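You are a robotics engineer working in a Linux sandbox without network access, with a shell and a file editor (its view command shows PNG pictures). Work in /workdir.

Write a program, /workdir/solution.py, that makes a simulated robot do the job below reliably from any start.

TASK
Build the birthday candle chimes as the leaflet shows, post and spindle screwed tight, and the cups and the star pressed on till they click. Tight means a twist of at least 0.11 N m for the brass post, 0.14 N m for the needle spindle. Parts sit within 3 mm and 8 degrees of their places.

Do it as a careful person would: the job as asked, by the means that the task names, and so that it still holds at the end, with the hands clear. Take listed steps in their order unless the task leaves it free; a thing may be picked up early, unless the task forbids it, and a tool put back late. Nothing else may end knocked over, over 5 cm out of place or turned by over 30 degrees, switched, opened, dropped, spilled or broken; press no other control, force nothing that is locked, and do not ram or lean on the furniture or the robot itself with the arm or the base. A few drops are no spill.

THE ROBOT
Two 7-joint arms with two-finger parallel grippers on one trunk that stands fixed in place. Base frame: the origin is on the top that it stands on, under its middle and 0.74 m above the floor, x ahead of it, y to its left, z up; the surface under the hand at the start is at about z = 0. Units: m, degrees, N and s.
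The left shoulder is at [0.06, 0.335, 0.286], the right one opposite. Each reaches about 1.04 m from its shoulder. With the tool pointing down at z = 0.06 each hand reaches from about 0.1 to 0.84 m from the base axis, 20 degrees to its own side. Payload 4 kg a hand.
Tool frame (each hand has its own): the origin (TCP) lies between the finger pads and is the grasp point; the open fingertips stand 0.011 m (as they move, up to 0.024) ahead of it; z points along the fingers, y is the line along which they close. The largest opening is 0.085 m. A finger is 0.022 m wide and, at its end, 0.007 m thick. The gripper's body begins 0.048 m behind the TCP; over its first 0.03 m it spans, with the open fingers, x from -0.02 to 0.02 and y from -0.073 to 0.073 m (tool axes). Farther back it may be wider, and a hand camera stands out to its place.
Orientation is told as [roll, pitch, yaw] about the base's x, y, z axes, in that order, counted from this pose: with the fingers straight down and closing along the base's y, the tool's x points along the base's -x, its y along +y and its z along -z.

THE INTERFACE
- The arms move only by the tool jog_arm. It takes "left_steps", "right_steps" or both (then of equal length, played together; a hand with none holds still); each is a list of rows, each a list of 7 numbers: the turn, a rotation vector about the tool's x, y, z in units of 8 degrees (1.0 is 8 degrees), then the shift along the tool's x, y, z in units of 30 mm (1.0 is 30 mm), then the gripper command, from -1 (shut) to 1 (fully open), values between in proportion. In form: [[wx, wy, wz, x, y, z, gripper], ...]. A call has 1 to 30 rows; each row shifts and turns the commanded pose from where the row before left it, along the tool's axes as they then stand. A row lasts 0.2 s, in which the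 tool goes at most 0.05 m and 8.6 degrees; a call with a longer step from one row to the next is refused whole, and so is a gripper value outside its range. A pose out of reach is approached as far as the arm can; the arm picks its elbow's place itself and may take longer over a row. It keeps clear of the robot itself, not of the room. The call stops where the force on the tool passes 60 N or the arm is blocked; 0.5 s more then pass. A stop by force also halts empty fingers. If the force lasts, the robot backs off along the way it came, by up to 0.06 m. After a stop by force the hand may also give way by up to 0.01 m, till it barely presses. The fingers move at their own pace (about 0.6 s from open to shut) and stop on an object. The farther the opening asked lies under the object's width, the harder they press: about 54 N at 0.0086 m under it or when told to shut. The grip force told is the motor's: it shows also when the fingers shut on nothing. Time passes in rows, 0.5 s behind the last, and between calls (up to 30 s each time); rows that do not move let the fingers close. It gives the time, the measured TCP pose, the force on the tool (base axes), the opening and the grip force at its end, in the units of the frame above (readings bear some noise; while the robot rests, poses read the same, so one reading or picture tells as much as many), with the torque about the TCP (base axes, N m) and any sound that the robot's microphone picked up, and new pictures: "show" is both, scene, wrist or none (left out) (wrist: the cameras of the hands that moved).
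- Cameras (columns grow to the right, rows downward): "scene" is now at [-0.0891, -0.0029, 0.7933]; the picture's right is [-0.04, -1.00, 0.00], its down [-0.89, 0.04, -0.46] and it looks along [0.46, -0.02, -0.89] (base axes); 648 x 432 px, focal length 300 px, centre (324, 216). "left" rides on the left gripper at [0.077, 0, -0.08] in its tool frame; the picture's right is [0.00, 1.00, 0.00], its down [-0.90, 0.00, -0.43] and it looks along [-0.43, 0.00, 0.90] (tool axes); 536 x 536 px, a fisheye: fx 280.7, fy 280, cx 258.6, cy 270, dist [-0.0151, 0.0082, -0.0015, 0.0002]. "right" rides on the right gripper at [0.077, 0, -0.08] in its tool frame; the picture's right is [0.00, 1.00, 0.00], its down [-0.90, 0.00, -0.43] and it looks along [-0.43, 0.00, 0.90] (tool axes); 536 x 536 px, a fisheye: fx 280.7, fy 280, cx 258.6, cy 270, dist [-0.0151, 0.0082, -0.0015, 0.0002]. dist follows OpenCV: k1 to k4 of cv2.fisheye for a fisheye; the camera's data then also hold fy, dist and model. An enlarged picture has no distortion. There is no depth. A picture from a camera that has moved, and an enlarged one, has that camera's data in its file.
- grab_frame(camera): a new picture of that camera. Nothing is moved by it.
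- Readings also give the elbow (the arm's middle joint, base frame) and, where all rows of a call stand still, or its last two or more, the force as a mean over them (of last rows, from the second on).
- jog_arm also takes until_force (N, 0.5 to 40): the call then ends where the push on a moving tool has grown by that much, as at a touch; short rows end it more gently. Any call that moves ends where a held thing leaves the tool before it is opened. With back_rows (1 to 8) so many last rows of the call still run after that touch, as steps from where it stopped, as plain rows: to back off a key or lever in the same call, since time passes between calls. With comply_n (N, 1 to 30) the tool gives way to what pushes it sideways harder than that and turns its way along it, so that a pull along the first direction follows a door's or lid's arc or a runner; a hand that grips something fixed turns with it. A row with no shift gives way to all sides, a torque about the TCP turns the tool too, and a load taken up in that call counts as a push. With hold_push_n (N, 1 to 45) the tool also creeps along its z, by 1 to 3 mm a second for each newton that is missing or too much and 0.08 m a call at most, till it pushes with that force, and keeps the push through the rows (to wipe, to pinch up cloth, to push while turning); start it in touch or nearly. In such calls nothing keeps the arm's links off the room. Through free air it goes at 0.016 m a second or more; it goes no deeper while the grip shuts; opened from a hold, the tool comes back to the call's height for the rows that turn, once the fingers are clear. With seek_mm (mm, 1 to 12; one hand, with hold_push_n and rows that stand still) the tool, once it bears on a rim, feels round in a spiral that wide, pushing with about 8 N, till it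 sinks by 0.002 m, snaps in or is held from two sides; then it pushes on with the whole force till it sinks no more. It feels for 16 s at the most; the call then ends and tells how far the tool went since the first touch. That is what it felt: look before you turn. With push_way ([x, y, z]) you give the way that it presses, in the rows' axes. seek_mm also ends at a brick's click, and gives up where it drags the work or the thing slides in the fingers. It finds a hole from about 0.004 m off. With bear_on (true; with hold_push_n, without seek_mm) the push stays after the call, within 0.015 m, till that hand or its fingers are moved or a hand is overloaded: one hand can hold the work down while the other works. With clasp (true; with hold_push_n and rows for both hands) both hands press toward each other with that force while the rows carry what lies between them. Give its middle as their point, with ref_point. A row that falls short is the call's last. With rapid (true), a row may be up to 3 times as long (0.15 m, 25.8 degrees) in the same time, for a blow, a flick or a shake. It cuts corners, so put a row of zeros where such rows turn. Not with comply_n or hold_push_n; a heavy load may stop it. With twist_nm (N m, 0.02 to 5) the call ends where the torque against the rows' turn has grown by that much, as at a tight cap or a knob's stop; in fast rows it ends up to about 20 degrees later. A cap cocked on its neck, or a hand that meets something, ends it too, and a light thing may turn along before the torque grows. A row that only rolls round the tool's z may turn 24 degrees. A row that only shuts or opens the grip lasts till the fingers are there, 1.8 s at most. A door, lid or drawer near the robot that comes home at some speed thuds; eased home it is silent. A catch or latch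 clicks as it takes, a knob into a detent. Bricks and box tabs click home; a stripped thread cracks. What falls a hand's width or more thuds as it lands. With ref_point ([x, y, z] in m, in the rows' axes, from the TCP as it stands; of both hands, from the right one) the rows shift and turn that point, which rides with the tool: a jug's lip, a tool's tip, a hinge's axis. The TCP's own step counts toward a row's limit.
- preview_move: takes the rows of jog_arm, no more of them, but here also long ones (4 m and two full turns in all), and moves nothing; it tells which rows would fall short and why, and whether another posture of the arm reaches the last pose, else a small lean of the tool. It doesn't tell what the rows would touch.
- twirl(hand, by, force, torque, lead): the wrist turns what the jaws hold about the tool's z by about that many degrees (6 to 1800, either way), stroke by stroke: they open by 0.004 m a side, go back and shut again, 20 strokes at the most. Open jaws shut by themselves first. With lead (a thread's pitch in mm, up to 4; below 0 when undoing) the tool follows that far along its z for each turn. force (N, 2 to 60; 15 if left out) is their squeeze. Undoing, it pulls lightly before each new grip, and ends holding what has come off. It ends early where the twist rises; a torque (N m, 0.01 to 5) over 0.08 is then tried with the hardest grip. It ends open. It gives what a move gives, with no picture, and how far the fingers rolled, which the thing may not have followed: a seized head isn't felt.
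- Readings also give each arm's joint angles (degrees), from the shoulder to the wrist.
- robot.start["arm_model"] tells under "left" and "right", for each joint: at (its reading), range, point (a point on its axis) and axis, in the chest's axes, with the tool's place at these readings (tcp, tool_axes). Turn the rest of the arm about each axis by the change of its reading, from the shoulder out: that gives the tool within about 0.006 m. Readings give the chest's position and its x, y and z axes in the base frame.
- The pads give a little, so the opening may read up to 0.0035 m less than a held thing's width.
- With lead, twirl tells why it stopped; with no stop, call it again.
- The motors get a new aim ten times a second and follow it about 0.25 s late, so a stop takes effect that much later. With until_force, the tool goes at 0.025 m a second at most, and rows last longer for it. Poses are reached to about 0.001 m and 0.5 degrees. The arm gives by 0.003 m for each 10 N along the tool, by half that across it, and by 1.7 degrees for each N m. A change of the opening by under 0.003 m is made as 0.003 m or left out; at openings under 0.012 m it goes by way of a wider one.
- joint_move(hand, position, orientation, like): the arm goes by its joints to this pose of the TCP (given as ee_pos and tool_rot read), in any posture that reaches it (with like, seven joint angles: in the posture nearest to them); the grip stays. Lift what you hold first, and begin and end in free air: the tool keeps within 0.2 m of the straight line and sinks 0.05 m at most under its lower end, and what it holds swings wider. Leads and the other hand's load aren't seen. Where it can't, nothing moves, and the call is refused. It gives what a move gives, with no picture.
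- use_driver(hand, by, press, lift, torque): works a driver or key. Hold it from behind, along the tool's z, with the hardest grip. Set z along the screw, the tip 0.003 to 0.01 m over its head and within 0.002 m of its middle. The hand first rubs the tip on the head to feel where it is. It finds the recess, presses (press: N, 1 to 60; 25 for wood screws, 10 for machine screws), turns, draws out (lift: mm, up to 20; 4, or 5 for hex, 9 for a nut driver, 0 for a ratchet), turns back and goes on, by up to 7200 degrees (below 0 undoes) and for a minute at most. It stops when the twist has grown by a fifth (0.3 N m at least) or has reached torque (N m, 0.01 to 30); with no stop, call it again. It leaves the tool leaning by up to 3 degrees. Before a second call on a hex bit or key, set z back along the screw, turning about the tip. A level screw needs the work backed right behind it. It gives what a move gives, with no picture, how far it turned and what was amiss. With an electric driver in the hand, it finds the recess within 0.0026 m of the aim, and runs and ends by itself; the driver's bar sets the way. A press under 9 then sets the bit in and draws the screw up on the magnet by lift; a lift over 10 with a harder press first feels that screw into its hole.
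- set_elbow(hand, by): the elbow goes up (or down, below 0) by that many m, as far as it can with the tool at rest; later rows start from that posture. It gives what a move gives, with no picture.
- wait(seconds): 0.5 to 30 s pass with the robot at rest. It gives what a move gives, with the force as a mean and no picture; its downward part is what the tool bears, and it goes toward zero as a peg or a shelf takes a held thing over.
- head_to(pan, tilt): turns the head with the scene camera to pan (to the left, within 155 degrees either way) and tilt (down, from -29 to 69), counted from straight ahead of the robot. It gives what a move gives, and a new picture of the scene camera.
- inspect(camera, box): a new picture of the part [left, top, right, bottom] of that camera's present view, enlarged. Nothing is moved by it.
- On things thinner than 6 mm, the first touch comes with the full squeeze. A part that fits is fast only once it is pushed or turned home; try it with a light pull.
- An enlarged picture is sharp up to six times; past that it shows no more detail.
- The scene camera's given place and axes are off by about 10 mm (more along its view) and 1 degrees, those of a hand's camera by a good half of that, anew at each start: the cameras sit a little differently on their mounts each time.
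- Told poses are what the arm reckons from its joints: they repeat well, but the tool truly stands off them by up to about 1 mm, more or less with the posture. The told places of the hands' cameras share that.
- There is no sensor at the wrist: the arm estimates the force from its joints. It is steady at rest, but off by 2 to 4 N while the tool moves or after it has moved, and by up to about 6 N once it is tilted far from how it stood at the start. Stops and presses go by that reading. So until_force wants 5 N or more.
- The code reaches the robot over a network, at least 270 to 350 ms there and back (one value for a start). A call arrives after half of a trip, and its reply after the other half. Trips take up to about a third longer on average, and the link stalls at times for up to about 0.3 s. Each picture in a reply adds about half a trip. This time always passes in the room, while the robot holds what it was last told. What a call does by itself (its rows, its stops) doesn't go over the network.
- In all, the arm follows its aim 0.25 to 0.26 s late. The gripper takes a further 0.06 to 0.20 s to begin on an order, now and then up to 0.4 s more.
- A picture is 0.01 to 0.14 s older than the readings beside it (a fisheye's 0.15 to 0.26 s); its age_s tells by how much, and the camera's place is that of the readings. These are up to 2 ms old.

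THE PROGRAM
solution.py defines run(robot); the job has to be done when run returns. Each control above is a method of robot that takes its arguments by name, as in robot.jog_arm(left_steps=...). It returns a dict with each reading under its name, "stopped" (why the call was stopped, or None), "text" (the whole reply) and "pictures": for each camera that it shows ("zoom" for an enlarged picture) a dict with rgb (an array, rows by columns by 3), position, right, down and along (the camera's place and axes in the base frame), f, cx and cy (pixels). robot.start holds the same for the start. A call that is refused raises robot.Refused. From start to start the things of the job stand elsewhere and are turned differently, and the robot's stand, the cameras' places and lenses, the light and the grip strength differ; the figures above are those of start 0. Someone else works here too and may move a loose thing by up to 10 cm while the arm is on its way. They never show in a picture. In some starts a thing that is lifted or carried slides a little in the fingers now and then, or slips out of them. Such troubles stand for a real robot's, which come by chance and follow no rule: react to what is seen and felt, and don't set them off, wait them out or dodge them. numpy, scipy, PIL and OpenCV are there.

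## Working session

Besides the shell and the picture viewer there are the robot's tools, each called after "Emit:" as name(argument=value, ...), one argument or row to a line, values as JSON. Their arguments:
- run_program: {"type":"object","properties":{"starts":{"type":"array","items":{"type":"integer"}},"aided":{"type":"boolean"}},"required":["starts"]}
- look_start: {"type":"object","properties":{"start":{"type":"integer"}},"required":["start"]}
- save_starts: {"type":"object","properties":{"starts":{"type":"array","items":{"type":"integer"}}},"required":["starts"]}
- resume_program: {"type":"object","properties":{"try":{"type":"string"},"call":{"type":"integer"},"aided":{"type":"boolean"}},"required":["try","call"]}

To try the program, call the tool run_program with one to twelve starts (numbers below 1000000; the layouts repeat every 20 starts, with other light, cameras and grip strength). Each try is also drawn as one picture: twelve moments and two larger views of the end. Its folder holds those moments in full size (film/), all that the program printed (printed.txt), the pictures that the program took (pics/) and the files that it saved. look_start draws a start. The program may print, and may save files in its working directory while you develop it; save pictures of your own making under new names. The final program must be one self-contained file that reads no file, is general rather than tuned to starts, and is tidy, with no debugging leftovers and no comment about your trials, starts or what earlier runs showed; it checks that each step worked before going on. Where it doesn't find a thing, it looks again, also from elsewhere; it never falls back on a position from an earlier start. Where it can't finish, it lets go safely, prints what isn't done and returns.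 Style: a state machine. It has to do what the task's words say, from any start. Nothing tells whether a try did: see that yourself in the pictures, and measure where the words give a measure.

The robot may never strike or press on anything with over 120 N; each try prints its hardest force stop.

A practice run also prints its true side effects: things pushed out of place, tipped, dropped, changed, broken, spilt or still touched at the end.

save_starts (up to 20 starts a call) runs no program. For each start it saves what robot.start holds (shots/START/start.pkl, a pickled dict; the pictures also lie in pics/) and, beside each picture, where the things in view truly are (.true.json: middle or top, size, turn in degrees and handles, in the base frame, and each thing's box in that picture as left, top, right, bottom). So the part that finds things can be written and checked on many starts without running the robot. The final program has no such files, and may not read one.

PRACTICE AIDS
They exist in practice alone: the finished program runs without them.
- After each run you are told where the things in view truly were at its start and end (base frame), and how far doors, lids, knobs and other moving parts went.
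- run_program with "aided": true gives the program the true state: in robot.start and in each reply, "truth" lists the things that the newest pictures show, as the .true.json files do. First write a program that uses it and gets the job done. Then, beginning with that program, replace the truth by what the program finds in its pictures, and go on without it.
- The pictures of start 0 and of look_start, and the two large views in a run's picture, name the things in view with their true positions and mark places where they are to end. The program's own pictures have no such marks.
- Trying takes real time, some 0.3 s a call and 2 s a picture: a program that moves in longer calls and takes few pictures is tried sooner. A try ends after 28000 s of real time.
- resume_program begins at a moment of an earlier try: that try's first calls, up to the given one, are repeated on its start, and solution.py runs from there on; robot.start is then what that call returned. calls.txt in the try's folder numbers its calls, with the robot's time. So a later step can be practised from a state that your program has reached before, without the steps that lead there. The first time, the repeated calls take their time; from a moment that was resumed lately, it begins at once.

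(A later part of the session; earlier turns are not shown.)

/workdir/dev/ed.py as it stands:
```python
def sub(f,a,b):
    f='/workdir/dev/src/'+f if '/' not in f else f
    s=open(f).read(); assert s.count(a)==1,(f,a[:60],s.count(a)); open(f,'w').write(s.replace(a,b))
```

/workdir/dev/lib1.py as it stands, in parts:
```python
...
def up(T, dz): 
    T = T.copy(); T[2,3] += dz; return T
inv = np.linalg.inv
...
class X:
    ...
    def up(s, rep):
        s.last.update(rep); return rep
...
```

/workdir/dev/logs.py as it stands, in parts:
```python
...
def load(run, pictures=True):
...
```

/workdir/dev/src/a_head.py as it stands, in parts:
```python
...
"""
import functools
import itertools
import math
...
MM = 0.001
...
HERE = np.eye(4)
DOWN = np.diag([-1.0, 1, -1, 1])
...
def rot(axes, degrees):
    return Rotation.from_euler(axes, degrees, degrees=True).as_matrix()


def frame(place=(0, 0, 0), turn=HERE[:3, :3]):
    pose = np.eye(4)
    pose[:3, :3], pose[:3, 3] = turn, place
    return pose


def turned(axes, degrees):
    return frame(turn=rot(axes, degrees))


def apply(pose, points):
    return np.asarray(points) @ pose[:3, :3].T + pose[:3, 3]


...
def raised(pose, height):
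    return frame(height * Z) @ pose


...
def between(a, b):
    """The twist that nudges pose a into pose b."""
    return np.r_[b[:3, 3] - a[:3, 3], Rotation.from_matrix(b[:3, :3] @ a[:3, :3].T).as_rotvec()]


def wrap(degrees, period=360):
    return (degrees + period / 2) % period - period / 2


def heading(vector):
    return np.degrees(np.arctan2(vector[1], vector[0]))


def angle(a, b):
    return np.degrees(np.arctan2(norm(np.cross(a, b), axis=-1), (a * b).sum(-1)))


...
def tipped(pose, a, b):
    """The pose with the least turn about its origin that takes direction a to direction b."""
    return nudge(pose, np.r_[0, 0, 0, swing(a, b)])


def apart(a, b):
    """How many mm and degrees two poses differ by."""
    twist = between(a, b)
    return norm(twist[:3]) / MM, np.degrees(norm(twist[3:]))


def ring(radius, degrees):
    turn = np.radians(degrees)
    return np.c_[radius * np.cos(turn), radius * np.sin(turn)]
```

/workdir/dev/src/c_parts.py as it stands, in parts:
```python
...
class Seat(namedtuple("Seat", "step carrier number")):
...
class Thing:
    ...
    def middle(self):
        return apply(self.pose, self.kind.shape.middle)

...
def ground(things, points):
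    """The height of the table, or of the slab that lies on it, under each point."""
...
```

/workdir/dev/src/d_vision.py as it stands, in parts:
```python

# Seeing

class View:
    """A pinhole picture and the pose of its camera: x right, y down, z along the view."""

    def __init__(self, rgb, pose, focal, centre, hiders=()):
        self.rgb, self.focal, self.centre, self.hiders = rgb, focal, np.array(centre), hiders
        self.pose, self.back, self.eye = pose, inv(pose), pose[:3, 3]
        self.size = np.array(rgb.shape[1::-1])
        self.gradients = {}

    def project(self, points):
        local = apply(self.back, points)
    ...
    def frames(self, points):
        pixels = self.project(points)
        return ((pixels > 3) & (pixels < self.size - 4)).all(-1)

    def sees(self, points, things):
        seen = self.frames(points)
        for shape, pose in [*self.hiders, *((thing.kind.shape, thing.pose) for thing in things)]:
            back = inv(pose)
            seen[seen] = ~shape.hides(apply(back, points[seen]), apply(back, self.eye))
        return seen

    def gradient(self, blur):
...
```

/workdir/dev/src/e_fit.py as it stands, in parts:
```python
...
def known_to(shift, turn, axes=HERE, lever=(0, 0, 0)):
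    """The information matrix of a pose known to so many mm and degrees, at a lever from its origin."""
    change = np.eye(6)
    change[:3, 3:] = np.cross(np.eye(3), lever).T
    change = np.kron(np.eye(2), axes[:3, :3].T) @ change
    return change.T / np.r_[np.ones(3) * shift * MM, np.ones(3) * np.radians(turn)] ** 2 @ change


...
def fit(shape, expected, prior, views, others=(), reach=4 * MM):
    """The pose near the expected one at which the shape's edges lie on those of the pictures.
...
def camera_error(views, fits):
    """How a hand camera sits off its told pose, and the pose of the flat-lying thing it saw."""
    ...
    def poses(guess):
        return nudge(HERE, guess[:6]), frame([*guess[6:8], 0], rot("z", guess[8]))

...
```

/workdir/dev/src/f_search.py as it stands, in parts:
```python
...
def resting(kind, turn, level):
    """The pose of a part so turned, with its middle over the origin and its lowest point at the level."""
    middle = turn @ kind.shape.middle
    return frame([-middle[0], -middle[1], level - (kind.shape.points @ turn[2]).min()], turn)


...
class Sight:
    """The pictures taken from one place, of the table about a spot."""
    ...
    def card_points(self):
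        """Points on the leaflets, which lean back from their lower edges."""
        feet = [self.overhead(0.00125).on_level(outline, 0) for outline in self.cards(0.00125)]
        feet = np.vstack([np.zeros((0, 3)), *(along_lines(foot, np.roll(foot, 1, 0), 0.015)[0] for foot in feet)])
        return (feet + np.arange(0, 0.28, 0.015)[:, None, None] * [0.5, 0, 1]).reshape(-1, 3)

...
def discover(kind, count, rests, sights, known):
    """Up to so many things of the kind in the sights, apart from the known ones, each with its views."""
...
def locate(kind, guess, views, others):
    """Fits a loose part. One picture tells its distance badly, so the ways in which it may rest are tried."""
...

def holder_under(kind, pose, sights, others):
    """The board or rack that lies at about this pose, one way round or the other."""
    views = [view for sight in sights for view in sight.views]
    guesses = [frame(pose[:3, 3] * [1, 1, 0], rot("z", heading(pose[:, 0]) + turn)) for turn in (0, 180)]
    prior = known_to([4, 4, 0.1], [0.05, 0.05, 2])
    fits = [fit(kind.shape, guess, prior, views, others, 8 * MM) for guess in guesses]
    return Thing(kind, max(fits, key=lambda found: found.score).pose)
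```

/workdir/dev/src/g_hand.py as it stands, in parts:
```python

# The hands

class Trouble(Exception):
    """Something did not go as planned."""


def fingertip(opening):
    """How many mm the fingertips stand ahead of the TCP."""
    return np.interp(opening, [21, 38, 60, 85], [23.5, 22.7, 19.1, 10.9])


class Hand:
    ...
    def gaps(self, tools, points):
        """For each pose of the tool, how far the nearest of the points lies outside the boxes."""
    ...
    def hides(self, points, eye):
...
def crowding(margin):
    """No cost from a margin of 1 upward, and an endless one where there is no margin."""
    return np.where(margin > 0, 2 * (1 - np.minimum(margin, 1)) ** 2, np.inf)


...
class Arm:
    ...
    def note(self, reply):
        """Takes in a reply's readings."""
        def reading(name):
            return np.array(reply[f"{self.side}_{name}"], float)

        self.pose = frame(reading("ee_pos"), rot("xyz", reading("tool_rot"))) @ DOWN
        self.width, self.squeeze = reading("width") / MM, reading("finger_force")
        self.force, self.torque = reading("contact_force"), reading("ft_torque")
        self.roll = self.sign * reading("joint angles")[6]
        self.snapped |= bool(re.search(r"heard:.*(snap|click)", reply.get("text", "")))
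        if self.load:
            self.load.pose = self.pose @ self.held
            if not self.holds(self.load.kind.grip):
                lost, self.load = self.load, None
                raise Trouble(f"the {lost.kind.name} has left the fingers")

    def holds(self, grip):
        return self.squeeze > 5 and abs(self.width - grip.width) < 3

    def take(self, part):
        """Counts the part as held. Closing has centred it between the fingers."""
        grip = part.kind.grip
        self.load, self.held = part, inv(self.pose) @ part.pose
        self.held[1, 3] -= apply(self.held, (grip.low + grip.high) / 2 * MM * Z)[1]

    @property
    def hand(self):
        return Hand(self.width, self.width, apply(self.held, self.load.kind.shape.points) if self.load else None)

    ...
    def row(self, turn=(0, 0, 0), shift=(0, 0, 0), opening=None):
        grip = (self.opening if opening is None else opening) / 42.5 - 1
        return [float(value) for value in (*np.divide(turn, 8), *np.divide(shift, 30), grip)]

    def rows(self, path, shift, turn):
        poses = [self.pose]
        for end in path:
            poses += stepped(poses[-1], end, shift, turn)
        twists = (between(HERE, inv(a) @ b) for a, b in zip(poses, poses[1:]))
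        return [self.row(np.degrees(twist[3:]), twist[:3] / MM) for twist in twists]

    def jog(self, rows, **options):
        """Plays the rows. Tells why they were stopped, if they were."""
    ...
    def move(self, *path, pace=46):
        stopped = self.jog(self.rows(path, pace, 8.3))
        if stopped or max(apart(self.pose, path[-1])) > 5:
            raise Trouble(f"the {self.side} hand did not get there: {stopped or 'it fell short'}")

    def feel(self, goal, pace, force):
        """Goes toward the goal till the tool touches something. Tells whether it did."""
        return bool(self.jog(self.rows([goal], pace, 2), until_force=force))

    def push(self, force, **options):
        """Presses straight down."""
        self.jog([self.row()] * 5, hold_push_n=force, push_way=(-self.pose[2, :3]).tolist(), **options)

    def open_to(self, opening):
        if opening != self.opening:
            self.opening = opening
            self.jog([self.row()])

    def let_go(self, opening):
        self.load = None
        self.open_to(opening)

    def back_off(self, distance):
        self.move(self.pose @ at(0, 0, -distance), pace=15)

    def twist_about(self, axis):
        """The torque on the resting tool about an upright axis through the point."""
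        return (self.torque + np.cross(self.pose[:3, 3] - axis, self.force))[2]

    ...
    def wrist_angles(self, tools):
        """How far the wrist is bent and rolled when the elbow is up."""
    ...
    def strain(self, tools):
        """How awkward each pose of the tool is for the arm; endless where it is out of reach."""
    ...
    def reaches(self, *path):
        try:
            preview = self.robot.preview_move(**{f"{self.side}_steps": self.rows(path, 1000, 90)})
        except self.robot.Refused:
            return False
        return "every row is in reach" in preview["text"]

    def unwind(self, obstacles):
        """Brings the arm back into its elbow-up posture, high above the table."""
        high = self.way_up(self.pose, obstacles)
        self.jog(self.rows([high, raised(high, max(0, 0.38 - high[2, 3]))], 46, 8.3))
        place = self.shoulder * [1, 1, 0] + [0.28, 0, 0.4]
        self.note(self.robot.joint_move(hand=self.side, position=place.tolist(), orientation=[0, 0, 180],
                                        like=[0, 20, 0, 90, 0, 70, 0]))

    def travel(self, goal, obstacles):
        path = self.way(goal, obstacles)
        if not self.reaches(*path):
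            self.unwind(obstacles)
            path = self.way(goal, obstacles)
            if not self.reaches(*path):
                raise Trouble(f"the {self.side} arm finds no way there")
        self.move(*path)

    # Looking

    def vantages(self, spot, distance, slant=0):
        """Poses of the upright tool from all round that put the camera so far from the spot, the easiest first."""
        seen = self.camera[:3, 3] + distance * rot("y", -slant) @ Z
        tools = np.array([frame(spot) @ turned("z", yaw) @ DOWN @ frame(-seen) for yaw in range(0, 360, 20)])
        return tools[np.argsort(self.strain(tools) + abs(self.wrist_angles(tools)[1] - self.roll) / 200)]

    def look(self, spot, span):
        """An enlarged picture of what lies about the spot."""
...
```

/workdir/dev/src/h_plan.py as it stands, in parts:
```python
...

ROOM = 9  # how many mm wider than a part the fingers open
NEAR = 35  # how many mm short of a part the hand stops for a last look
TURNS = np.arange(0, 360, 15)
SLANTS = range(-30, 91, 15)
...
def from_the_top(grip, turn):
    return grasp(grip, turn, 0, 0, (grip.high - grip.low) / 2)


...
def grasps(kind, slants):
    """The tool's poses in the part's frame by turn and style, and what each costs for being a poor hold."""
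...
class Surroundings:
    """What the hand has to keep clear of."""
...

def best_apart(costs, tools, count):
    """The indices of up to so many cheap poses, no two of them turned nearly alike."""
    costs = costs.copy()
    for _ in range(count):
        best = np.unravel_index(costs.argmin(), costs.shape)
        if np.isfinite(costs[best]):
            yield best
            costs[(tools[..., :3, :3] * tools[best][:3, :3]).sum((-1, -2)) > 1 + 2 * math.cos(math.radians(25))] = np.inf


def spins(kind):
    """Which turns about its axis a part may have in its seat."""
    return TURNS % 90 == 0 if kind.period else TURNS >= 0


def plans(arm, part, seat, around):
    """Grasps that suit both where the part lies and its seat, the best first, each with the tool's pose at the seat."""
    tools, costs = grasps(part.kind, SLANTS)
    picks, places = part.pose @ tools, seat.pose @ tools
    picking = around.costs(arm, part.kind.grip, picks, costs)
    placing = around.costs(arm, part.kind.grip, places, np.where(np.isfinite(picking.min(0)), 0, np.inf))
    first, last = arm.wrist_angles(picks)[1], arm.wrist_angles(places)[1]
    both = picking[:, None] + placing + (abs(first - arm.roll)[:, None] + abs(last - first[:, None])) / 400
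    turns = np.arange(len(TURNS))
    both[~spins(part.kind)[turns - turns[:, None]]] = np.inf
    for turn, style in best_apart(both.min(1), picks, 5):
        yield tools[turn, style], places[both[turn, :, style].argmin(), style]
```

```bash
cd /workdir && cp -r dev/src dev/src_ctx4 && cat > /tmp/e1.py <<'E'
exec(open('/workdir/dev/ed.py').read())
sub('g_hand.py','''            if not self.holds(self.load.kind.grip):
                lost, self.load = self.load, None
                raise Trouble(f"the {lost.kind.name} has left the fingers")

    def holds(self, grip):
        return self.squeeze > 5 and abs(self.width - grip.width) < 3

    def take(self, part):
        """Counts the part as held. Closing has centred it between the fingers."""
        grip = part.kind.grip
        self.load, self.held = part, inv(self.pose) @ part.pose
        self.held[1, 3] -= apply(self.held, (grip.low + grip.high) / 2 * MM * Z)[1]
''','''            if self.squeeze < 4 or self.width < self.opening + 0.5:
                lost, self.load = self.load, None
                raise Trouble(f"the {lost.kind.name} has left the fingers")

    def close_on(self, grip):
        self.open_to(grip.width - grip.squeeze)
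        if self.squeeze < 5 or abs(self.width - grip.width) > 3:
            raise Trouble(f"the fingers closed to {self.width:.0f} mm instead of {grip.width:.0f} mm")

    def take(self, part, grasp):
        """Counts the part as held. Closing has centred it between the fingers."""
        self.load, self.held = part, inv(grasp)
        self.held[[0, 2], 3] += (inv(self.pose) @ part.pose @ grasp)[[0, 2], 3]
''')
sub('g_hand.py','''    def feel(self, goal, pace, force):
        """Goes toward the goal till the tool touches something. Tells whether it did."""
        return bool(self.jog(self.rows([goal], pace, 2), until_force=force))
''','''    def settle(self, goal):
        """Goes to a goal close by, and once more if it misses by much."""
        self.move(goal, pace=8)
        if norm(between(self.pose, goal)[:2]) > 0.35 * MM:
            self.move(goal)

    def feel(self, goal, pace, force):
        """Goes toward the goal till the tool touches something. Tells whether it did."""
        return bool(self.jog(self.rows([goal], pace, 2), until_force=force))

    def rolls(self, degrees):
        count = math.ceil(abs(degrees) / 23.9)
        return [self.row(turn=(0, 0, degrees / count)) for _ in range(count)]
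''')
sub('g_hand.py','''    def travel(self, goal, obstacles):
        path = self.way(goal, obstacles)
        if not self.reaches(*path):
            self.unwind(obstacles)
            path = self.way(goal, obstacles)
            if not self.reaches(*path):
                raise Trouble(f"the {self.side} arm finds no way there")
        self.move(*path)

    # Looking

    def vantages(self, spot, distance, slant=0):
        """Poses of the upright tool from all round that put the camera so far from the spot, the easiest first."""
        seen = self.camera[:3, 3] + distance * rot("y", -slant) @ Z
        tools = np.array([frame(spot) @ turned("z", yaw) @ DOWN @ frame(-seen) for yaw in range(0, 360, 20)])
        return tools[np.argsort(self.strain(tools) + abs(self.wrist_angles(tools)[1] - self.roll) / 200)]
''','''    def travel(self, goals, obstacles):
        """Goes to the first of the goals that it can reach, and tells which that is."""
        for stuck in False, True:
            if stuck and goals:
                self.unwind(obstacles)
            for number, goal in enumerate(goals):
                path = self.way(goal, obstacles)
                if self.reaches(*path):
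                    self.move(*path)
                    return number
        raise Trouble(f"the {self.side} arm finds no way there")

    # Looking

    def vantage(self, spot, distance, slant, yaw, lean=0):
        """The tool's pose from which the camera sees the spot so far off and so many degrees toward the fingers."""
        seen = self.camera[:3, 3] + distance * rot("y", -slant) @ Z
        return frame(spot) @ turned("yz", [-lean, yaw]) @ DOWN @ frame(-seen)
''')
sub('g_hand.py','''    def back_off(self, distance):
        self.move(self.pose @ at(0, 0, -distance), pace=15)
''','''    def back_off(self):
        self.move(self.pose @ at(0, 0, -NEAR), pace=12)
''')
sub('g_hand.py','''# The hands

''','''# The hands

ROOM = 9  # how many mm wider than a part the fingers open
NEAR = 35  # how many mm short of a part the hand stops for a last look


''')
sub('h_plan.py','''ROOM = 9  # how many mm wider than a part the fingers open
NEAR = 35  # how many mm short of a part the hand stops for a last look
''','''Plan = namedtuple("Plan", "cost arm grip grasp place")
Plan.__doc__ = """How to pick a part up: the tool's pose in the part's frame, and at the seat if it can go there."""
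''')
s=open('/workdir/dev/src/h_plan.py').read()
s=s[:s.index('def best_apart')]+'''def best_apart(costs, tools, count):
    """The indices of up to so many cheap poses, no two of them turned nearly alike."""
    costs = costs.copy()
    for _ in range(count):
        best = np.unravel_index(costs.argmin(), costs.shape)
        if np.isfinite(costs[best]):
            yield best
            costs[(tools[..., :3, :3] * tools[best][:3, :3]).sum((-1, -2)) > 1 + 2 * math.cos(math.radians(25))] = np.inf


def easiest(arm, tools, costs):
    """The few best of the tool's poses. Of two that cost the same, the one with less rolling comes first."""
    return [tools[best] for best in best_apart(costs + abs(arm.wrist_angles(tools)[1] - arm.roll) / 300, tools, 4)]


def spins(kind):
    """Which turns about its axis a part may have in its seat."""
    return TURNS % 90 == 0 if kind.period else TURNS >= 0


def levelled(part):
    """The part's pose. A turned part is taken to lie with its y axis level."""
    axis = part.pose[:3, 2]
    return part.pose if part.kind.period else frame(part.pose[:3, 3], rot("yz", [angle(axis, Z), heading(axis)]))


def plans(arm, part, seat, around):
    """Grasps that suit both where the part lies and its seat."""
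    grip, (tools, costs) = part.kind.grip, grasps(part.kind, SLANTS)
    picks, places = levelled(part) @ tools, seat.pose @ tools
    picking = around.costs(arm, grip, picks, costs)
    placing = around.costs(arm, grip, places, np.where(np.isfinite(picking.min(0)), 0, np.inf))
    first, last = arm.wrist_angles(picks)[1], arm.wrist_angles(places)[1]
    both = picking[:, None] + placing + (abs(first - arm.roll)[:, None] + abs(last - first[:, None])) / 400
    turns = np.arange(len(TURNS))
    both[~spins(part.kind)[turns - turns[:, None]]] = np.inf
    for turn, style in best_apart(both.min(1), picks, 4):
        costs = both[turn, :, style]
        yield Plan(costs.min(), arm, grip, inv(part.pose) @ picks[turn, style], places[costs.argmin(), style])


def pinches(arm, part, around):
    """Grasps from above wherever the pads meet a part from opposite sides. They serve to lay it elsewhere."""
    points, found = part.points, []
    for turn, across, height in itertools.product(TURNS, range(-28, 29, 4), (2.5, 5, 9)):
        tip = frame([*part.middle[:2], points[:, 2].min() + height * MM]) @ turned("z", turn) @ DOWN @ at(across, 0)
        x, y, z = apply(inv(tip), points).T / MM
        met, near = (abs(x) < 8) & (z < -1.5), (abs(x) < 13) & (z < 1)
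        if met.any() and 10 < np.ptp(y[near]) < np.ptp(y[met]) + 1:
            low, high = y[met].min(), y[met].max()
            first, second = (np.c_[x, z][met & (abs(y - side) < 0.8)].mean(0) for side in (low, high))
            skew = norm(first - second) / (high - low)
            if skew < 0.25:
                grip, tool = Grip(0, 0, high - low, 4), tip @ at(0, (low + high) / 2, -fingertip(high - low))
                cost = 4 * skew + (across / 25) ** 2 + ((first + second)[0] / 16) ** 2 + height / 10
                found.append(Plan(around.costs(arm, grip, tool[None], cost)[0], arm, grip, inv(part.pose) @ tool, None))
    if found:
        for best, in best_apart(np.array([plan.cost for plan in found]), np.array([plan.grasp for plan in found]), 4):
            yield found[best]


def lay_downs(arm, part, turn, around):
    """Poses of the tool that put a held part, so turned, down in the open and heading so that it is easy to take up."""
    base = next(thing for thing in around.things if thing.kind is BASE)
    spots = np.mgrid[0.18:0.46:0.03, around.sides[0] + 0.06:base.middle[1] + 0.1:0.03, :1].reshape(3, -1).T
    rims = ground(around.things, spots[:, None] + np.c_[ring(part.kind.shape.radius + 0.02, TURNS), 0 * TURNS])
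    spots[:, 2] = rims[:, 0]
    spots = spots[(np.ptp(rims, axis=1) == 0) & (norm(spots - base.middle, axis=1) > 0.11)]
    rooms = [norm((around.coarse - spot)[around.coarse[:, 2] > spot[2] + 2 * MM, :2], axis=1).min(initial=0.1) for spot in spots]
    spots = spots[np.argsort(-np.array(rooms), kind="stable")[:40]]
    yaws = np.array([turned("z", yaw) for yaw in TURNS])
    lying, grip = resting(part.kind, turn, 0), Grip(0, 0, arm.width, 0)
    again = turned("yz", [angle(turn[:, 2], Z) / 2, heading(turn[:, 2])]) @ DOWN
    tools = np.array([frame(spot) @ yaws @ lying @ inv(arm.held) for spot in spots]).reshape(-1, len(TURNS), 4, 4)
    costs = [around.costs(arm, grip, raised(downs, 4 * MM)) + crowding((room - part.kind.shape.radius) / 0.04)
             + np.minimum(around.costs(arm, grip, frame(spot + 0.035 * Z) @ yaws @ again), 10)
             for spot, downs, room in zip(spots, tools, sorted(rooms, reverse=True))]
    return easiest(arm, tools, np.array(costs)) if costs else []
'''
open('/workdir/dev/src/h_plan.py','w').write(s)
E
python3 /tmp/e1.py && cat > dev/src/i_job.py <<'E'


# The job

State = Enum("State", "CALIBRATE SURVEY CHOOSE FIND PLAN APPROACH PICK CARRY INSERT SET_DOWN CHECK "
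                      "PRESS SCREW TIGHTEN INSPECT RECOVER FINISH DONE")

SEEN = 0.36  # the least score of a fit that shows a part to be there
SEARCH_ORDER = BRACKET, WHEEL, POST, CANDLE, BELL, CUP, SPINDLE, STAR
STANCES = (-95, 15, 0.27), (-30, -8, 0.27), (30, 0, 0.19), (95, 15, 0.27)  # yaw, lean and distance of a camera
RELAY = 4  # what it costs to lay a part elsewhere first
STROKE = 280  # degrees that the wrist rolls at a time; both threads go about 1 mm a turn
TRIES = 12  # rounds without progress after which the job is given up


class Job:
    """The state machine. Each state is a method that does its work and names the next state."""

    def __init__(self, robot):
        self.robot = robot
        self.arms = Arm(robot, "left"), Arm(robot, "right")
        self.arm = self.arms[0]
        self.things, self.cards = [], np.zeros((0, 3))
        self.base = self.part = self.seat = self.chosen = self.lay = None
        self.views = []
        self.surveys = self.tries = self.progress = 0

    def run(self):
        state = State.CALIBRATE
        while state is not State.DONE:
            try:
                state = getattr(self, state.name.lower())()
            except (Trouble, self.robot.Refused) as trouble:
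                print(f"{state.name.lower()}: {trouble}")
                self.tries += 1
                state = State.RECOVER if self.tries < TRIES else State.FINISH

    # What is known

    def of_kind(self, kind):
        return [thing for thing in self.things if thing.kind is kind]

    def others(self, part):
        return [thing for thing in self.things if thing is not part and thing is not self.arm.load]

    def around(self, part=None):
        return Surroundings(self.others(part), self.cards)

    def assembly(self):
        return [self.base, *(thing for thing in self.things if thing.seat)]

    def shift_assembly(self, old, new):
        """Moves the base and all that is on it, as one of these things was seen to have moved."""
        for thing in self.assembly():
            thing.pose = new @ inv(old) @ thing.pose

    def in_place(self, step):
        return [part for part in self.of_kind(step.kind) if part.seat and (part.fast or not step.hold)]

    # Getting about

    def use(self, arm):
        """Changes to that arm, after parking the other."""
        if arm is not self.arm:
            self.go(self.arm.home)
            self.arm = arm

    def go(self, *goals):
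        return self.arm.travel(goals, self.around().coarse)

    def sight(self, y):
        """Looks over a stretch of the table from high above."""
        self.use(self.arms[0] if y > 0.1 else self.arms[1])
        self.go(frame([0.283, y, 0.33]) @ turned("z", 180) @ DOWN)
        views = [self.arm.look([x, y + aside, 0], 0.28) for x in (0.2, 0.45) for aside in (-0.125, 0.125)]
        return Sight(views, np.array([0.33, y]), 0.27)

    def watch(self, thing, distance, slant, earlier=()):
        """Takes the camera to where it sees the thing well, and from another side than in the earlier views."""
        arm, others, spot = self.arm, self.others(thing), thing.middle
        tools = np.array([arm.vantage(spot, distance + more, slant, yaw) for more in (0, 0.06, 0.12) for yaw in TURNS])
        eyes, marks = (tools @ arm.camera)[:, :3, 3], thing.points[::len(thing.points) // 20]
        costs = (arm.strain(tools) + crowding((arm.hand.gaps(tools, self.around().coarse) - 0.015) / 0.02)
                 + 10 * (norm(eyes - spot, axis=1) - distance)
                 + [4 * hidden(marks, eye, [(other.kind.shape, other.pose) for other in others]).mean() for eye in eyes])
        for view in earlier:
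            costs += crowding(0.01 + angle(eyes - spot, view.eye - spot) / 60)
        self.go(*easiest(arm, tools, costs))

    def close_up(self, thing):
        return self.arm.look(thing.middle, max(0.07, 2.5 * thing.kind.shape.radius))

    def find_base(self):
        """Looks for the base over the middle of the table, then to either side."""
        for y in -0.0, 0.2, -0.2:
            for base, views in discover(BASE, 1, BASE.rests, [self.sight(y)], []):
                pose = frame(base.pose[:3, 3] * [1, 1, 0], rot("z", heading(base.pose[:, 0])))
                if self.base:
                    pose = pose @ turned("z", round((heading(self.base.pose[:, 0]) - heading(pose[:, 0])) / 90) * 90)
                    self.shift_assembly(self.base.pose, pose)
                else:
                    self.base = Thing(BASE, pose)
                    self.things.append(self.base)
                if self.follow_base(views, 12):
                    return
        raise Trouble("the base is not to be seen")

    def follow_base(self, views, shift):
        """Finds where the base stands now, up to so many mm from where it stood. Tells whether it is there."""
        found = fit(BASE.shape, self.base.pose, known_to([shift, shift, 0.01], [0.01, 0.01, 3]), views,
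                    self.assembly()[1:] + [self.arm.load] * bool(self.arm.load), shift * MM)
        if found.score > SEEN:
            self.shift_assembly(self.base.pose, found.pose)
        return found.score > SEEN

    def take_hold(self, grip, options):
        """Puts the open hand round the seated part. The options give poses in the part's frame and their costs for an arm."""
        part = self.part
        offers = [(arm, *options(arm)) for arm in self.arms]
        arm, tools, costs = min(offers, key=lambda offer: offer[2].min() + (offer[0] is not self.arm))
        self.use(arm)
        goals = easiest(arm, part.pose @ tools, costs)
        arm.open_to(grip.width + ROOM + 6 * (grip.width < 10))
        grasp = inv(part.pose) @ goals[self.go(*(goal @ at(0, 0, -NEAR) for goal in goals))]
        prior = known_to([2, 2, 0.7], [0.3, 0.3, 8] if part.seat.step.twist else [2, 2, 8])
        found = fit(part.kind.shape, part.pose, prior, [self.close_up(part)], self.others(part))
        if found.score < SEEN:
            self.find_base()
            raise Trouble(f"the {part.kind.name} is not where it was")
        self.shift_assembly(HERE, frame((apply(found.pose, part.kind.shape.middle) - part.middle) * [1, 1, 0]))
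        part.pose = part.pose @ turned("z", heading((inv(part.pose) @ found.pose)[:, 0]) * bool(part.kind.period))
        self.reach_in(part.pose @ grasp)
        return grasp

    def from_above(self, arm):
        hold = self.part.seat.step.hold
        tools = np.array([from_the_top(hold, turn) for turn in hold.turns])
        return tools, self.around(self.part).costs(arm, hold, self.part.pose @ tools)

    def reach_in(self, tool):
        """Goes the last stretch to a part, gently."""
        arm = self.arm
        arm.move(tool @ at(0, 0, -NEAR / 2), pace=8)
        if arm.feel(tool, 2.5, 8):
            if apart(arm.pose, tool)[0] > 3.5:
                raise Trouble("the fingers met something on their way")
            arm.move(raised(arm.pose, 0.7 * MM))

    def release(self):
        self.arm.let_go(self.arm.width + ROOM)
        self.arm.back_off()

    # States that look

    def calibrate(self):
        """Learns from pictures of the base how each hand's camera sits."""
        self.find_base()
        for arm in reversed(self.arms):
            if not arm.calibrated:
                self.use(arm)
                spot, views = self.base.middle, []
                for yaw, lean, distance in STANCES:
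                    yaw += heading(arm.shoulder - spot)
                    self.go(*(arm.vantage(spot, distance + 0.02 + more, 15, yaw, lean) for more in (0, 0.05, 0.1)))
                    views.append(arm.look(spot, 0.21))
                error, pose, scores = calibration(views, self.base.pose)
                if min(scores) < SEEN:
                    raise Trouble("the pictures of the base do not agree")
                arm.camera, arm.calibrated, self.base.pose = arm.camera @ error, True, pose
        return State.SURVEY

    def survey(self):
        """Looks over the whole table for the parts that are not known, each time from other places."""
        shift = (0, 0.1, -0.1)[self.surveys % 3]
        stations = [0.48, 0.16, -0.16, -0.48][::self.arm.sign]
        sights = [self.sight(y + shift) for y in stations]
        self.cards = np.vstack([sight.card_points() for sight in sights])
        for kind in SEARCH_ORDER:
            missing = kind.count - len(self.of_kind(kind))
            rests = tuple({*kind.usual, *kind.rests}) if self.surveys else kind.usual
            found = discover(kind, missing, rests, sights, self.things) if missing else []
            if not self.surveys:
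                self.things += holders(kind, [part for part, _ in found], sights, self.things)
            for part, views in found:
                part.pose = locate(kind, part.pose, views, self.things).pose
                self.things.append(part)
        self.surveys += 1
        return State.CHOOSE

    def find(self):
        """Looks down on the part and its neighbours, for they may have been moved."""
        part, kind = self.part, self.part.kind
        self.watch(part, 0.26, 0)
        wide = self.arm.look(part.middle, 0.32)
        for other in self.others(part):
            if other.kind.grip and not other.seat and norm((other.middle - part.middle)[:2]) < 0.13:
                found = locate(other.kind, other.pose, [wide], [t for t in self.others(other) if t is not part])
                other.pose = found.pose if found.score > SEEN else other.pose
        sights, others, fits = [Sight([wide], part.middle, 0.17)], self.others(part), []
        for rests in kind.usual, kind.rests:
            guesses = [part, *(thing for thing, _ in discover(kind, 1, rests, sights, others))]
            fits += [(locate(kind, guess.pose, [view], others), view) for guess in guesses for view in [self.close_up(guess)]]
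            found, view = max(fits, key=lambda option: option[0].score)
            if found.score > SEEN + 0.1:
                break
        if found.score < SEEN:
            self.things.remove(part)
            raise Trouble(f"no {kind.name} lies where one was expected")
        part.pose, self.views = found.pose, [view]
        return State.PLAN

    def check(self):
        """Looks whether the part sits where it was put, from up to three sides."""
        part = self.part
        views = [self.close_up(part)]
        while not self.sits(part, views):
            if len(views) == 3:
                self.unseat(part, views)
                raise Trouble(f"the {part.kind.name} does not sit in its place")
            self.watch(part, 0.2, 30, views)
            views = [*views[len(views) == 1 and 0:], self.close_up(part)]
        return State.CHOOSE

    def inspect(self):
        """Looks the finished chimes over from three sides."""
        views = []
        for _ in range(3):
            self.watch(self.of_kind(SPINDLE)[0], 0.26, 45, views)
            views.append(self.arm.look(self.base.middle + 0.1 * Z, 0.3))
        self.follow_base(views, 4)
        for part in self.assembly()[1:]:
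            if not part.fast and not self.sits(part, views):
                self.unseat(part, views)
                raise Trouble(f"the {part.kind.name} does not sit in its place")
        return State.FINISH

    def refit(self, part, views, shift, tilt):
        """Fits a seated part, which may have turned about its axis."""
        yaws = range(-45, 45, 15) if part.kind in (WHEEL, STAR) else [0]
        prior = known_to(shift, [tilt, tilt, 8], lever=part.middle - part.pose[:3, 3])
        fits = [fit(part.kind.shape, part.pose @ turned("z", yaw), prior, views, self.others(part)) for yaw in yaws]
        return max(fits, key=lambda found: found.score)

    def sits(self, part, views):
        found = self.refit(part, views, 1.5, 3)
        off = apply(found.pose, part.kind.shape.middle) - part.middle
        sits = found.score > SEEN and norm(off) < 3 * MM and angle(found.pose[:3, 2], Z) < 8
        if sits and part.kind.period:
            part.pose = frame(part.pose[:3, 3], rot("z", heading(found.pose[:, 0])))
        return sits

    def unseat(self, part, views):
        part.pose, part.seat = self.refit(part, views, 6, 15).pose, None

    # States that decide

    def choose(self):
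        """Takes up the first of the leaflet's steps that is not done."""
        progress = sum(bool(thing.seat) + thing.fast for thing in self.things)
        self.tries = 0 if progress > self.progress else self.tries + 1
        self.progress = max(progress, self.progress)
        if self.tries >= TRIES:
            return State.FINISH
        for step in STEPS:
            for self.part in self.of_kind(step.kind):
                if self.part.seat and step.hold and not self.part.fast:
                    return State.SCREW if step.twist else State.PRESS
            seats = [Seat(step, carrier, n) for carrier in self.of_kind(step.carrier) for n in range(len(step.places))]
            seats = [seat for seat in seats if seat not in [thing.seat for thing in self.things]]
            loose = [part for part in self.of_kind(step.kind) if not part.seat]
            if len(loose) < len(seats):
                return State.SURVEY
            if seats:
                spans = {(arm, part): max(norm((t.middle - arm.shoulder)[:2]) for t in (part, self.base)) + part.setbacks
                         for arm in self.arms for part in loose}
                arm, self.part = min(spans, key=lambda pair: spans[pair] + 0.08 * (pair[0] is not self.arm))
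                self.seat = max(seats, key=lambda seat: norm(seat.pose[:3, 3] - arm.shoulder))
                self.use(arm)
                return State.FIND
        return State.INSPECT

    def plan(self):
        """Chooses the arm and the grasp. A part that no grasp takes well to its seat is laid elsewhere first."""
        part, around = self.part, self.around(self.part)
        options = [(plan.cost + (arm is not self.arm), plan) for arm in self.arms for plan in plans(arm, part, self.seat, around)]
        if min([cost for cost, _ in options], default=np.inf) > RELAY + part.setbacks:
            options += [(plan.cost + RELAY + (arm is not self.arm), plan) for arm in self.arms for plan in pinches(arm, part, around)]
        options = [plan for _, plan in sorted(options, key=lambda option: option[0])]
        skipped = part.setbacks // 2 % max(len(options), 1)
        for plan in options[skipped:] + options[:skipped]:
            self.use(plan.arm)
            goals = [part.pose @ plan.grasp] + [plan.place] * (plan.place is not None)
            if all(plan.arm.reaches(*plan.arm.way(goal, around.coarse)) for goal in goals):
                self.chosen = plan
                return State.APPROACH
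        self.arm.unwind(self.around().coarse)
        raise Trouble(f"there is no way to grasp the {part.kind.name}")

    # States that move a part

    def approach(self):
        """Stops short of the part and looks again, from close by."""
        part, plan, arm, others = self.part, self.chosen, self.arm, self.others(self.part)
        arm.open_to(plan.grip.width + ROOM)
        self.go(part.pose @ plan.grasp @ at(0, 0, -NEAR))
        self.views.append(self.close_up(part))
        rough = locate(part.kind, part.pose, self.views, others).pose
        found = fit(part.kind.shape, rough, known_to([1, 1, 0.3], 1, lever=part.middle - rough[:3, 3]), self.views[-1:], others, 2 * MM)
        if found.score < SEEN:
            raise Trouble(f"the {part.kind.name} is no longer there")
        part.pose = found.pose
        if np.isfinite(self.around(part).costs(arm, plan.grip, (part.pose @ plan.grasp)[None])[0]):
            return State.PICK
        if len(self.views) > 3:
            raise Trouble(f"the {part.kind.name} is hard to get at")
        return State.PLAN

    def pick(self):
        part, plan, arm = self.part, self.chosen, self.arm
        self.reach_in(part.pose @ plan.grasp)
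        arm.close_on(plan.grip)
        self.lay = part.pose[:3, :3]
        arm.take(part, plan.grasp)
        for either in self.arms:
            either.snapped = False
        arm.move(raised(arm.pose, 0.03), pace=6)
        return State.SET_DOWN if plan.place is None else State.CARRY

    def carry(self):
        """Brings the part over its seat, and makes sure on the way that the base still stands where it did."""
        part, seat, arm = self.part, self.seat, self.arm
        for last in False, True:
            tools = np.array([seat.pose @ turned("z", turn) @ inv(arm.held) for turn in TURNS[spins(part.kind)]])
            goals = easiest(arm, tools, self.around().costs(arm, self.chosen.grip, raised(tools, 2 * MM)))
            top = max(thing.points[:, 2].max() for thing in self.assembly())
            height = max(top + 0.015 - seat.pose[2, 3], (seat.step.entry + 25) * MM, 0.06 * (seat.carrier is self.base))
            self.go(*(raised(goal, height) for goal in goals))
            if last or self.follow_base([arm.look(self.base.middle, 0.22)], 8):
                return State.INSERT
            self.find_base()

    def aim(self):
        """Sees how the part sits in the fingers and where its carrier stands. Gives the part's pose in its seat."""
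        part, seat, arm, carrier = self.part, self.seat, self.arm, self.seat.carrier
        view, lever = self.close_up(part), apply(arm.pose, 0.018 * Z) - part.pose[:3, 3]
        still, slid = (fit(part.kind.shape, part.pose, known_to(shift, turn, arm.pose, lever), [view], reach=reach * MM)
                       for shift, turn, reach in [([1, 0.3, 0.7], [0.7, 3, 0.7], 3), ([5, 0.4, 5], [1, 15, 1], 8)])
        found = slid if slid.score > still.score + 0.08 else still
        if found.score > SEEN - 0.1:
            part.pose, arm.held = found.pose, inv(arm.pose) @ found.pose
        tilt = 0.01 if carrier is self.base else 0.3 if carrier.fast else 2
        yaws = range(-45, 45, 15) if carrier.kind is WHEEL else [0]
        view, others = self.close_up(carrier), self.others(carrier) + [part]
        prior = known_to([2, 2, 0.5], [tilt, tilt, 4 if carrier.kind.period else 0.01])
        found = max((fit(carrier.kind.shape, carrier.pose @ turned("z", yaw), prior, [view], others) for yaw in yaws),
                    key=lambda option: option.score)
        pose = (found.pose if found.score > SEEN - 0.1 else carrier.pose) @ seat.step.places[seat.number]
        spin = heading((inv(pose) @ tipped(part.pose, part.pose[:3, 2], Z))[:, 0])
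        return pose @ turned("z", spin - wrap(spin, 90) * (part.kind in (BRACKET, WHEEL)))

    def insert(self):
        """Lowers the part into its seat by touch. Where it catches on the rim, it feels round for the way in."""
        part, step, arm = self.part, self.seat.step, self.arm
        arm.move(raised(arm.pose, self.seat.pose[2, 3] + (step.entry + 15) * MM - part.pose[2, 3]), pace=20)
        for _ in range(3):
            pose = self.aim()
            tool = pose @ inv(arm.held)
            arm.settle(raised(tool, (step.entry + 3) * MM))
            arm.feel(raised(tool, (step.loose - 4) * MM), 1.5, 6)
            if (part.pose - pose)[2, 3] > (step.entry - 4.5) * MM:
                arm.push(8, seek_mm=3)
            if (part.pose - pose)[2, 3] < max(step.loose + 2, step.entry - 4.5) * MM:
                part.seat, held = self.seat, part.pose
                self.release()
                yaw = heading((held if part.kind.period else part.seat.pose)[:, 0])
                part.pose = frame(part.seat.pose[:3, 3] + step.loose * MM * Z, rot("z", yaw))
                return State.CHECK
            arm.move(raised(arm.pose, 0.015), pace=5)
        raise Trouble(f"the {part.kind.name} does not go in")

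    def set_down(self):
        arm = self.arm
        self.part = arm.load
        goals = lay_downs(arm, self.part, self.lay, self.around())
        goal = goals[self.go(*(raised(goal, 0.02) for goal in goals))]
        arm.feel(raised(goal, -3 * MM), 1.5, 6)
        self.release()
        return State.CHOOSE

    # States that fasten a part

    def press(self):
        """Presses the part down harder and harder till it clicks, and sets it straight."""
        part, hold = self.part, self.part.seat.step.hold
        self.take_hold(hold, self.from_above)
        arm = self.arm
        arm.close_on(hold)
        for force in 12, 22, 32, 45:
            if not any(either.snapped for either in self.arms):
                arm.push(force)
        part.fast = any(either.snapped for either in self.arms)
        if not part.fast and part.kind is CUP:
            part.fast = arm.feel(raised(arm.pose, 4 * MM), 0.7, 5)
            arm.push(45)
        if part.kind is STAR:
            turn = wrap(heading(self.of_kind(BRACKET)[0].pose[:, 0]) - heading(part.pose[:, 0]), 180)
            turn = min(turn, turn - math.copysign(180, turn), key=lambda way: abs(way) + 999 * (abs(arm.roll - way) > 160))
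            arm.move(raised(arm.pose, 0.5 * MM))
            arm.jog(arm.rolls(-turn))
            part.pose = part.pose @ turned("z", turn)
        self.release()
        if not part.fast:
            raise Trouble(f"the {part.kind.name} did not click")
        part.pose[2, 3] = part.seat.pose[2, 3]
        return State.CHOOSE

    def screw(self):
        """Runs the part down its thread in long strokes, with a grip that slips when it is down."""
        part, step = self.part, self.part.seat.step
        self.take_hold(step.hold, self.from_above)
        arm, axis, wide = self.arm, self.arm.pose[:3, 3], self.arm.opening
        axis = np.r_[part.pose[:2, 3], axis[2]]
        strokes = math.ceil(1.25 * step.loose * 360 / STROKE)
        for stroke in range(strokes):
            arm.jog(arm.rolls(-STROKE / 2 - arm.roll))
            upright = tipped(arm.pose, arm.pose[:3, 2], -Z)
            arm.move(frame(axis - step.loose * MM * stroke / strokes * Z, upright[:3, :3]))
            arm.close_on(step.hold)
            arm.jog([arm.row(shift=(0, 0, 1))] + arm.rolls(STROKE))
            arm.open_to(wide)
        part.pose[2, 3] = part.seat.pose[2, 3]
        arm.move(arm.pose @ at(0, 0, -60), pace=15)
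        return State.TIGHTEN

    def tighten(self):
        """Turns the part by its collar in small steps, till the twist is well over what is asked."""
        part, step = self.part, self.part.seat.step
        grip, (tools, costs) = step.kind.grip._replace(squeeze=9), grasps(step.kind, (0, 25, 30, 35))

        def strokes(arm):
            spots = self.around(part).costs(arm, grip, part.pose @ tools, costs)
            return tools, np.mean([np.roll(spots, turns, 0) for turns in range(4)], 0)

        grasp = self.take_hold(grip, strokes)
        arm = self.arm
        for _ in range(4):
            twists = []
            for turn in range(0, 46, 3):
                arm.move(part.pose @ turned("z", -turn) @ grasp)
                twists.append(arm.twist_about(part.middle))
                if turn == 9:
                    arm.close_on(grip)
                part.fast = turn > 12 and min(twists[-2:]) - np.mean(twists[1:4]) > step.twist + 0.09
                if part.fast:
                    self.release()
                    return State.CHOOSE
            arm.open_to(grip.width + ROOM)
            arm.move(*(part.pose @ turned("z", -turn) @ grasp for turn in range(40, -1, -8)))
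        raise Trouble(f"the {part.kind.name} still turns")

    # States that end

    def recover(self):
        """Gets the hand clear and free, then lets the job go on from what is known."""
        arm, part = self.arm, self.part
        arm.note(self.robot.wait(seconds=1))
        if arm.load:
            arm.move(raised(arm.pose, 0.03), pace=8)
            return State.SET_DOWN
        if arm.squeeze > 4:
            arm.open_to(arm.width + ROOM)
        if arm.pose[2, 3] < 0.3:
            arm.jog(arm.rows([arm.pose @ at(0, 0, -NEAR)], 12, 8))
        if part and not part.seat:
            part.setbacks += 1
            part.pose = raised(part.pose, -(part.points[:, 2] - ground(self.things, part.points)).min())
        return State.CHOOSE if all(arm.calibrated for arm in self.arms) else State.CALIBRATE

    def finish(self):
        """Lets go, takes the hand away and tells what is not done."""
        arm = self.arm
        with contextlib.suppress(Trouble, self.robot.Refused):
            if arm.load:
                arm.feel(raised(arm.pose, -arm.pose[2, 3]), 3, 6)
        with contextlib.suppress(Trouble, self.robot.Refused):
            if arm.squeeze > 4:
                self.release()
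            self.go(arm.home)
        for step in STEPS:
            missing = step.kind.count - len(self.in_place(step))
            if missing:
                print(f"Not done: {step.kind.name}, {missing} of {step.kind.count}.")
        return State.DONE


def run(robot):
    Job(robot).run()
E
cat > /tmp/e2.py <<'E'
exec(open('/workdir/dev/ed.py').read())
sub('a_head.py','import functools\n','import contextlib\nimport functools\n')
sub('d_vision.py','''        seen = self.frames(points)
        for shape, pose in [*self.hiders, *((thing.kind.shape, thing.pose) for thing in things)]:
            back = inv(pose)
            seen[seen] = ~shape.hides(apply(back, points[seen]), apply(back, self.eye))
        return seen
''','''        seen = self.frames(points)
        seen[seen] = ~hidden(points[seen], self.eye, [*self.hiders, *((thing.kind.shape, thing.pose) for thing in things)])
        return seen
''')
sub('d_vision.py','''# Seeing

''','''# Seeing

def hidden(points, eye, bodies):
    """Which of the points the bodies, each a shape and its pose, hide from the eye."""
    behind = np.zeros(len(points), bool)
    for shape, pose in bodies:
        back = inv(pose)
        behind[~behind] = shape.hides(apply(back, points[~behind]), apply(back, eye))
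    return behind


''')
open('/workdir/dev/src/e_fit.py','a').write('''

def calibration(views, base):
    """A camera's error and the base's pose from views of the base, and how well each view then shows it there."""
    error = HERE

    def fits(prior, reach):
        return [fit(BASE.shape, base, prior, [view], reach=reach * MM) for view in views]

    for prior, reach in (known_to(10, 1), 16), (known_to(5, 1), 3):
        more, base = camera_error(views, fits(prior, reach))
        views = [View(view.rgb, view.pose @ more, view.focal, view.centre, view.hiders) for view in views]
        error = error @ more
    return error, base, [found.score for found in fits(known_to(0.3, 0.2), 1)]
''')
s=open('/workdir/dev/src/f_search.py').read()
s=s[:s.index('def holder_under')]+'''def holders(kind, parts, sights, others):
    """The board under the bracket or the rack under the candles, which lie one way round or the other."""
    if kind is BRACKET and parts:
        holder, spot, way = BOARD, parts[0].pose[:3, 3], parts[0].pose[:3, 0]
    elif kind is CANDLE and len(parts) > 1:
        a, b = max(itertools.combinations([part.middle for part in parts], 2), key=lambda pair: norm(pair[0] - pair[1]))
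        holder, spot, way = RACK, (a + b) / 2, b - a
    else:
        return []
    views = [view for sight in sights for view in sight.views]
    guesses = [frame(spot * [1, 1, 0], rot("z", heading(way) + turn)) for turn in (0, 180)]
    prior = known_to([4, 4, 0.1], [0.05, 0.05, 2])
    fits = [fit(holder.shape, guess, prior, views, others + parts, 8 * MM) for guess in guesses]
    return [Thing(holder, max(fits, key=lambda found: found.score).pose)]
'''
open('/workdir/dev/src/f_search.py','w').write(s)
E
python3 /tmp/e2.py; python3 -c "
exec(open('/workdir/dev/data.py').read()); print('ok')"
```

```text
ok
```

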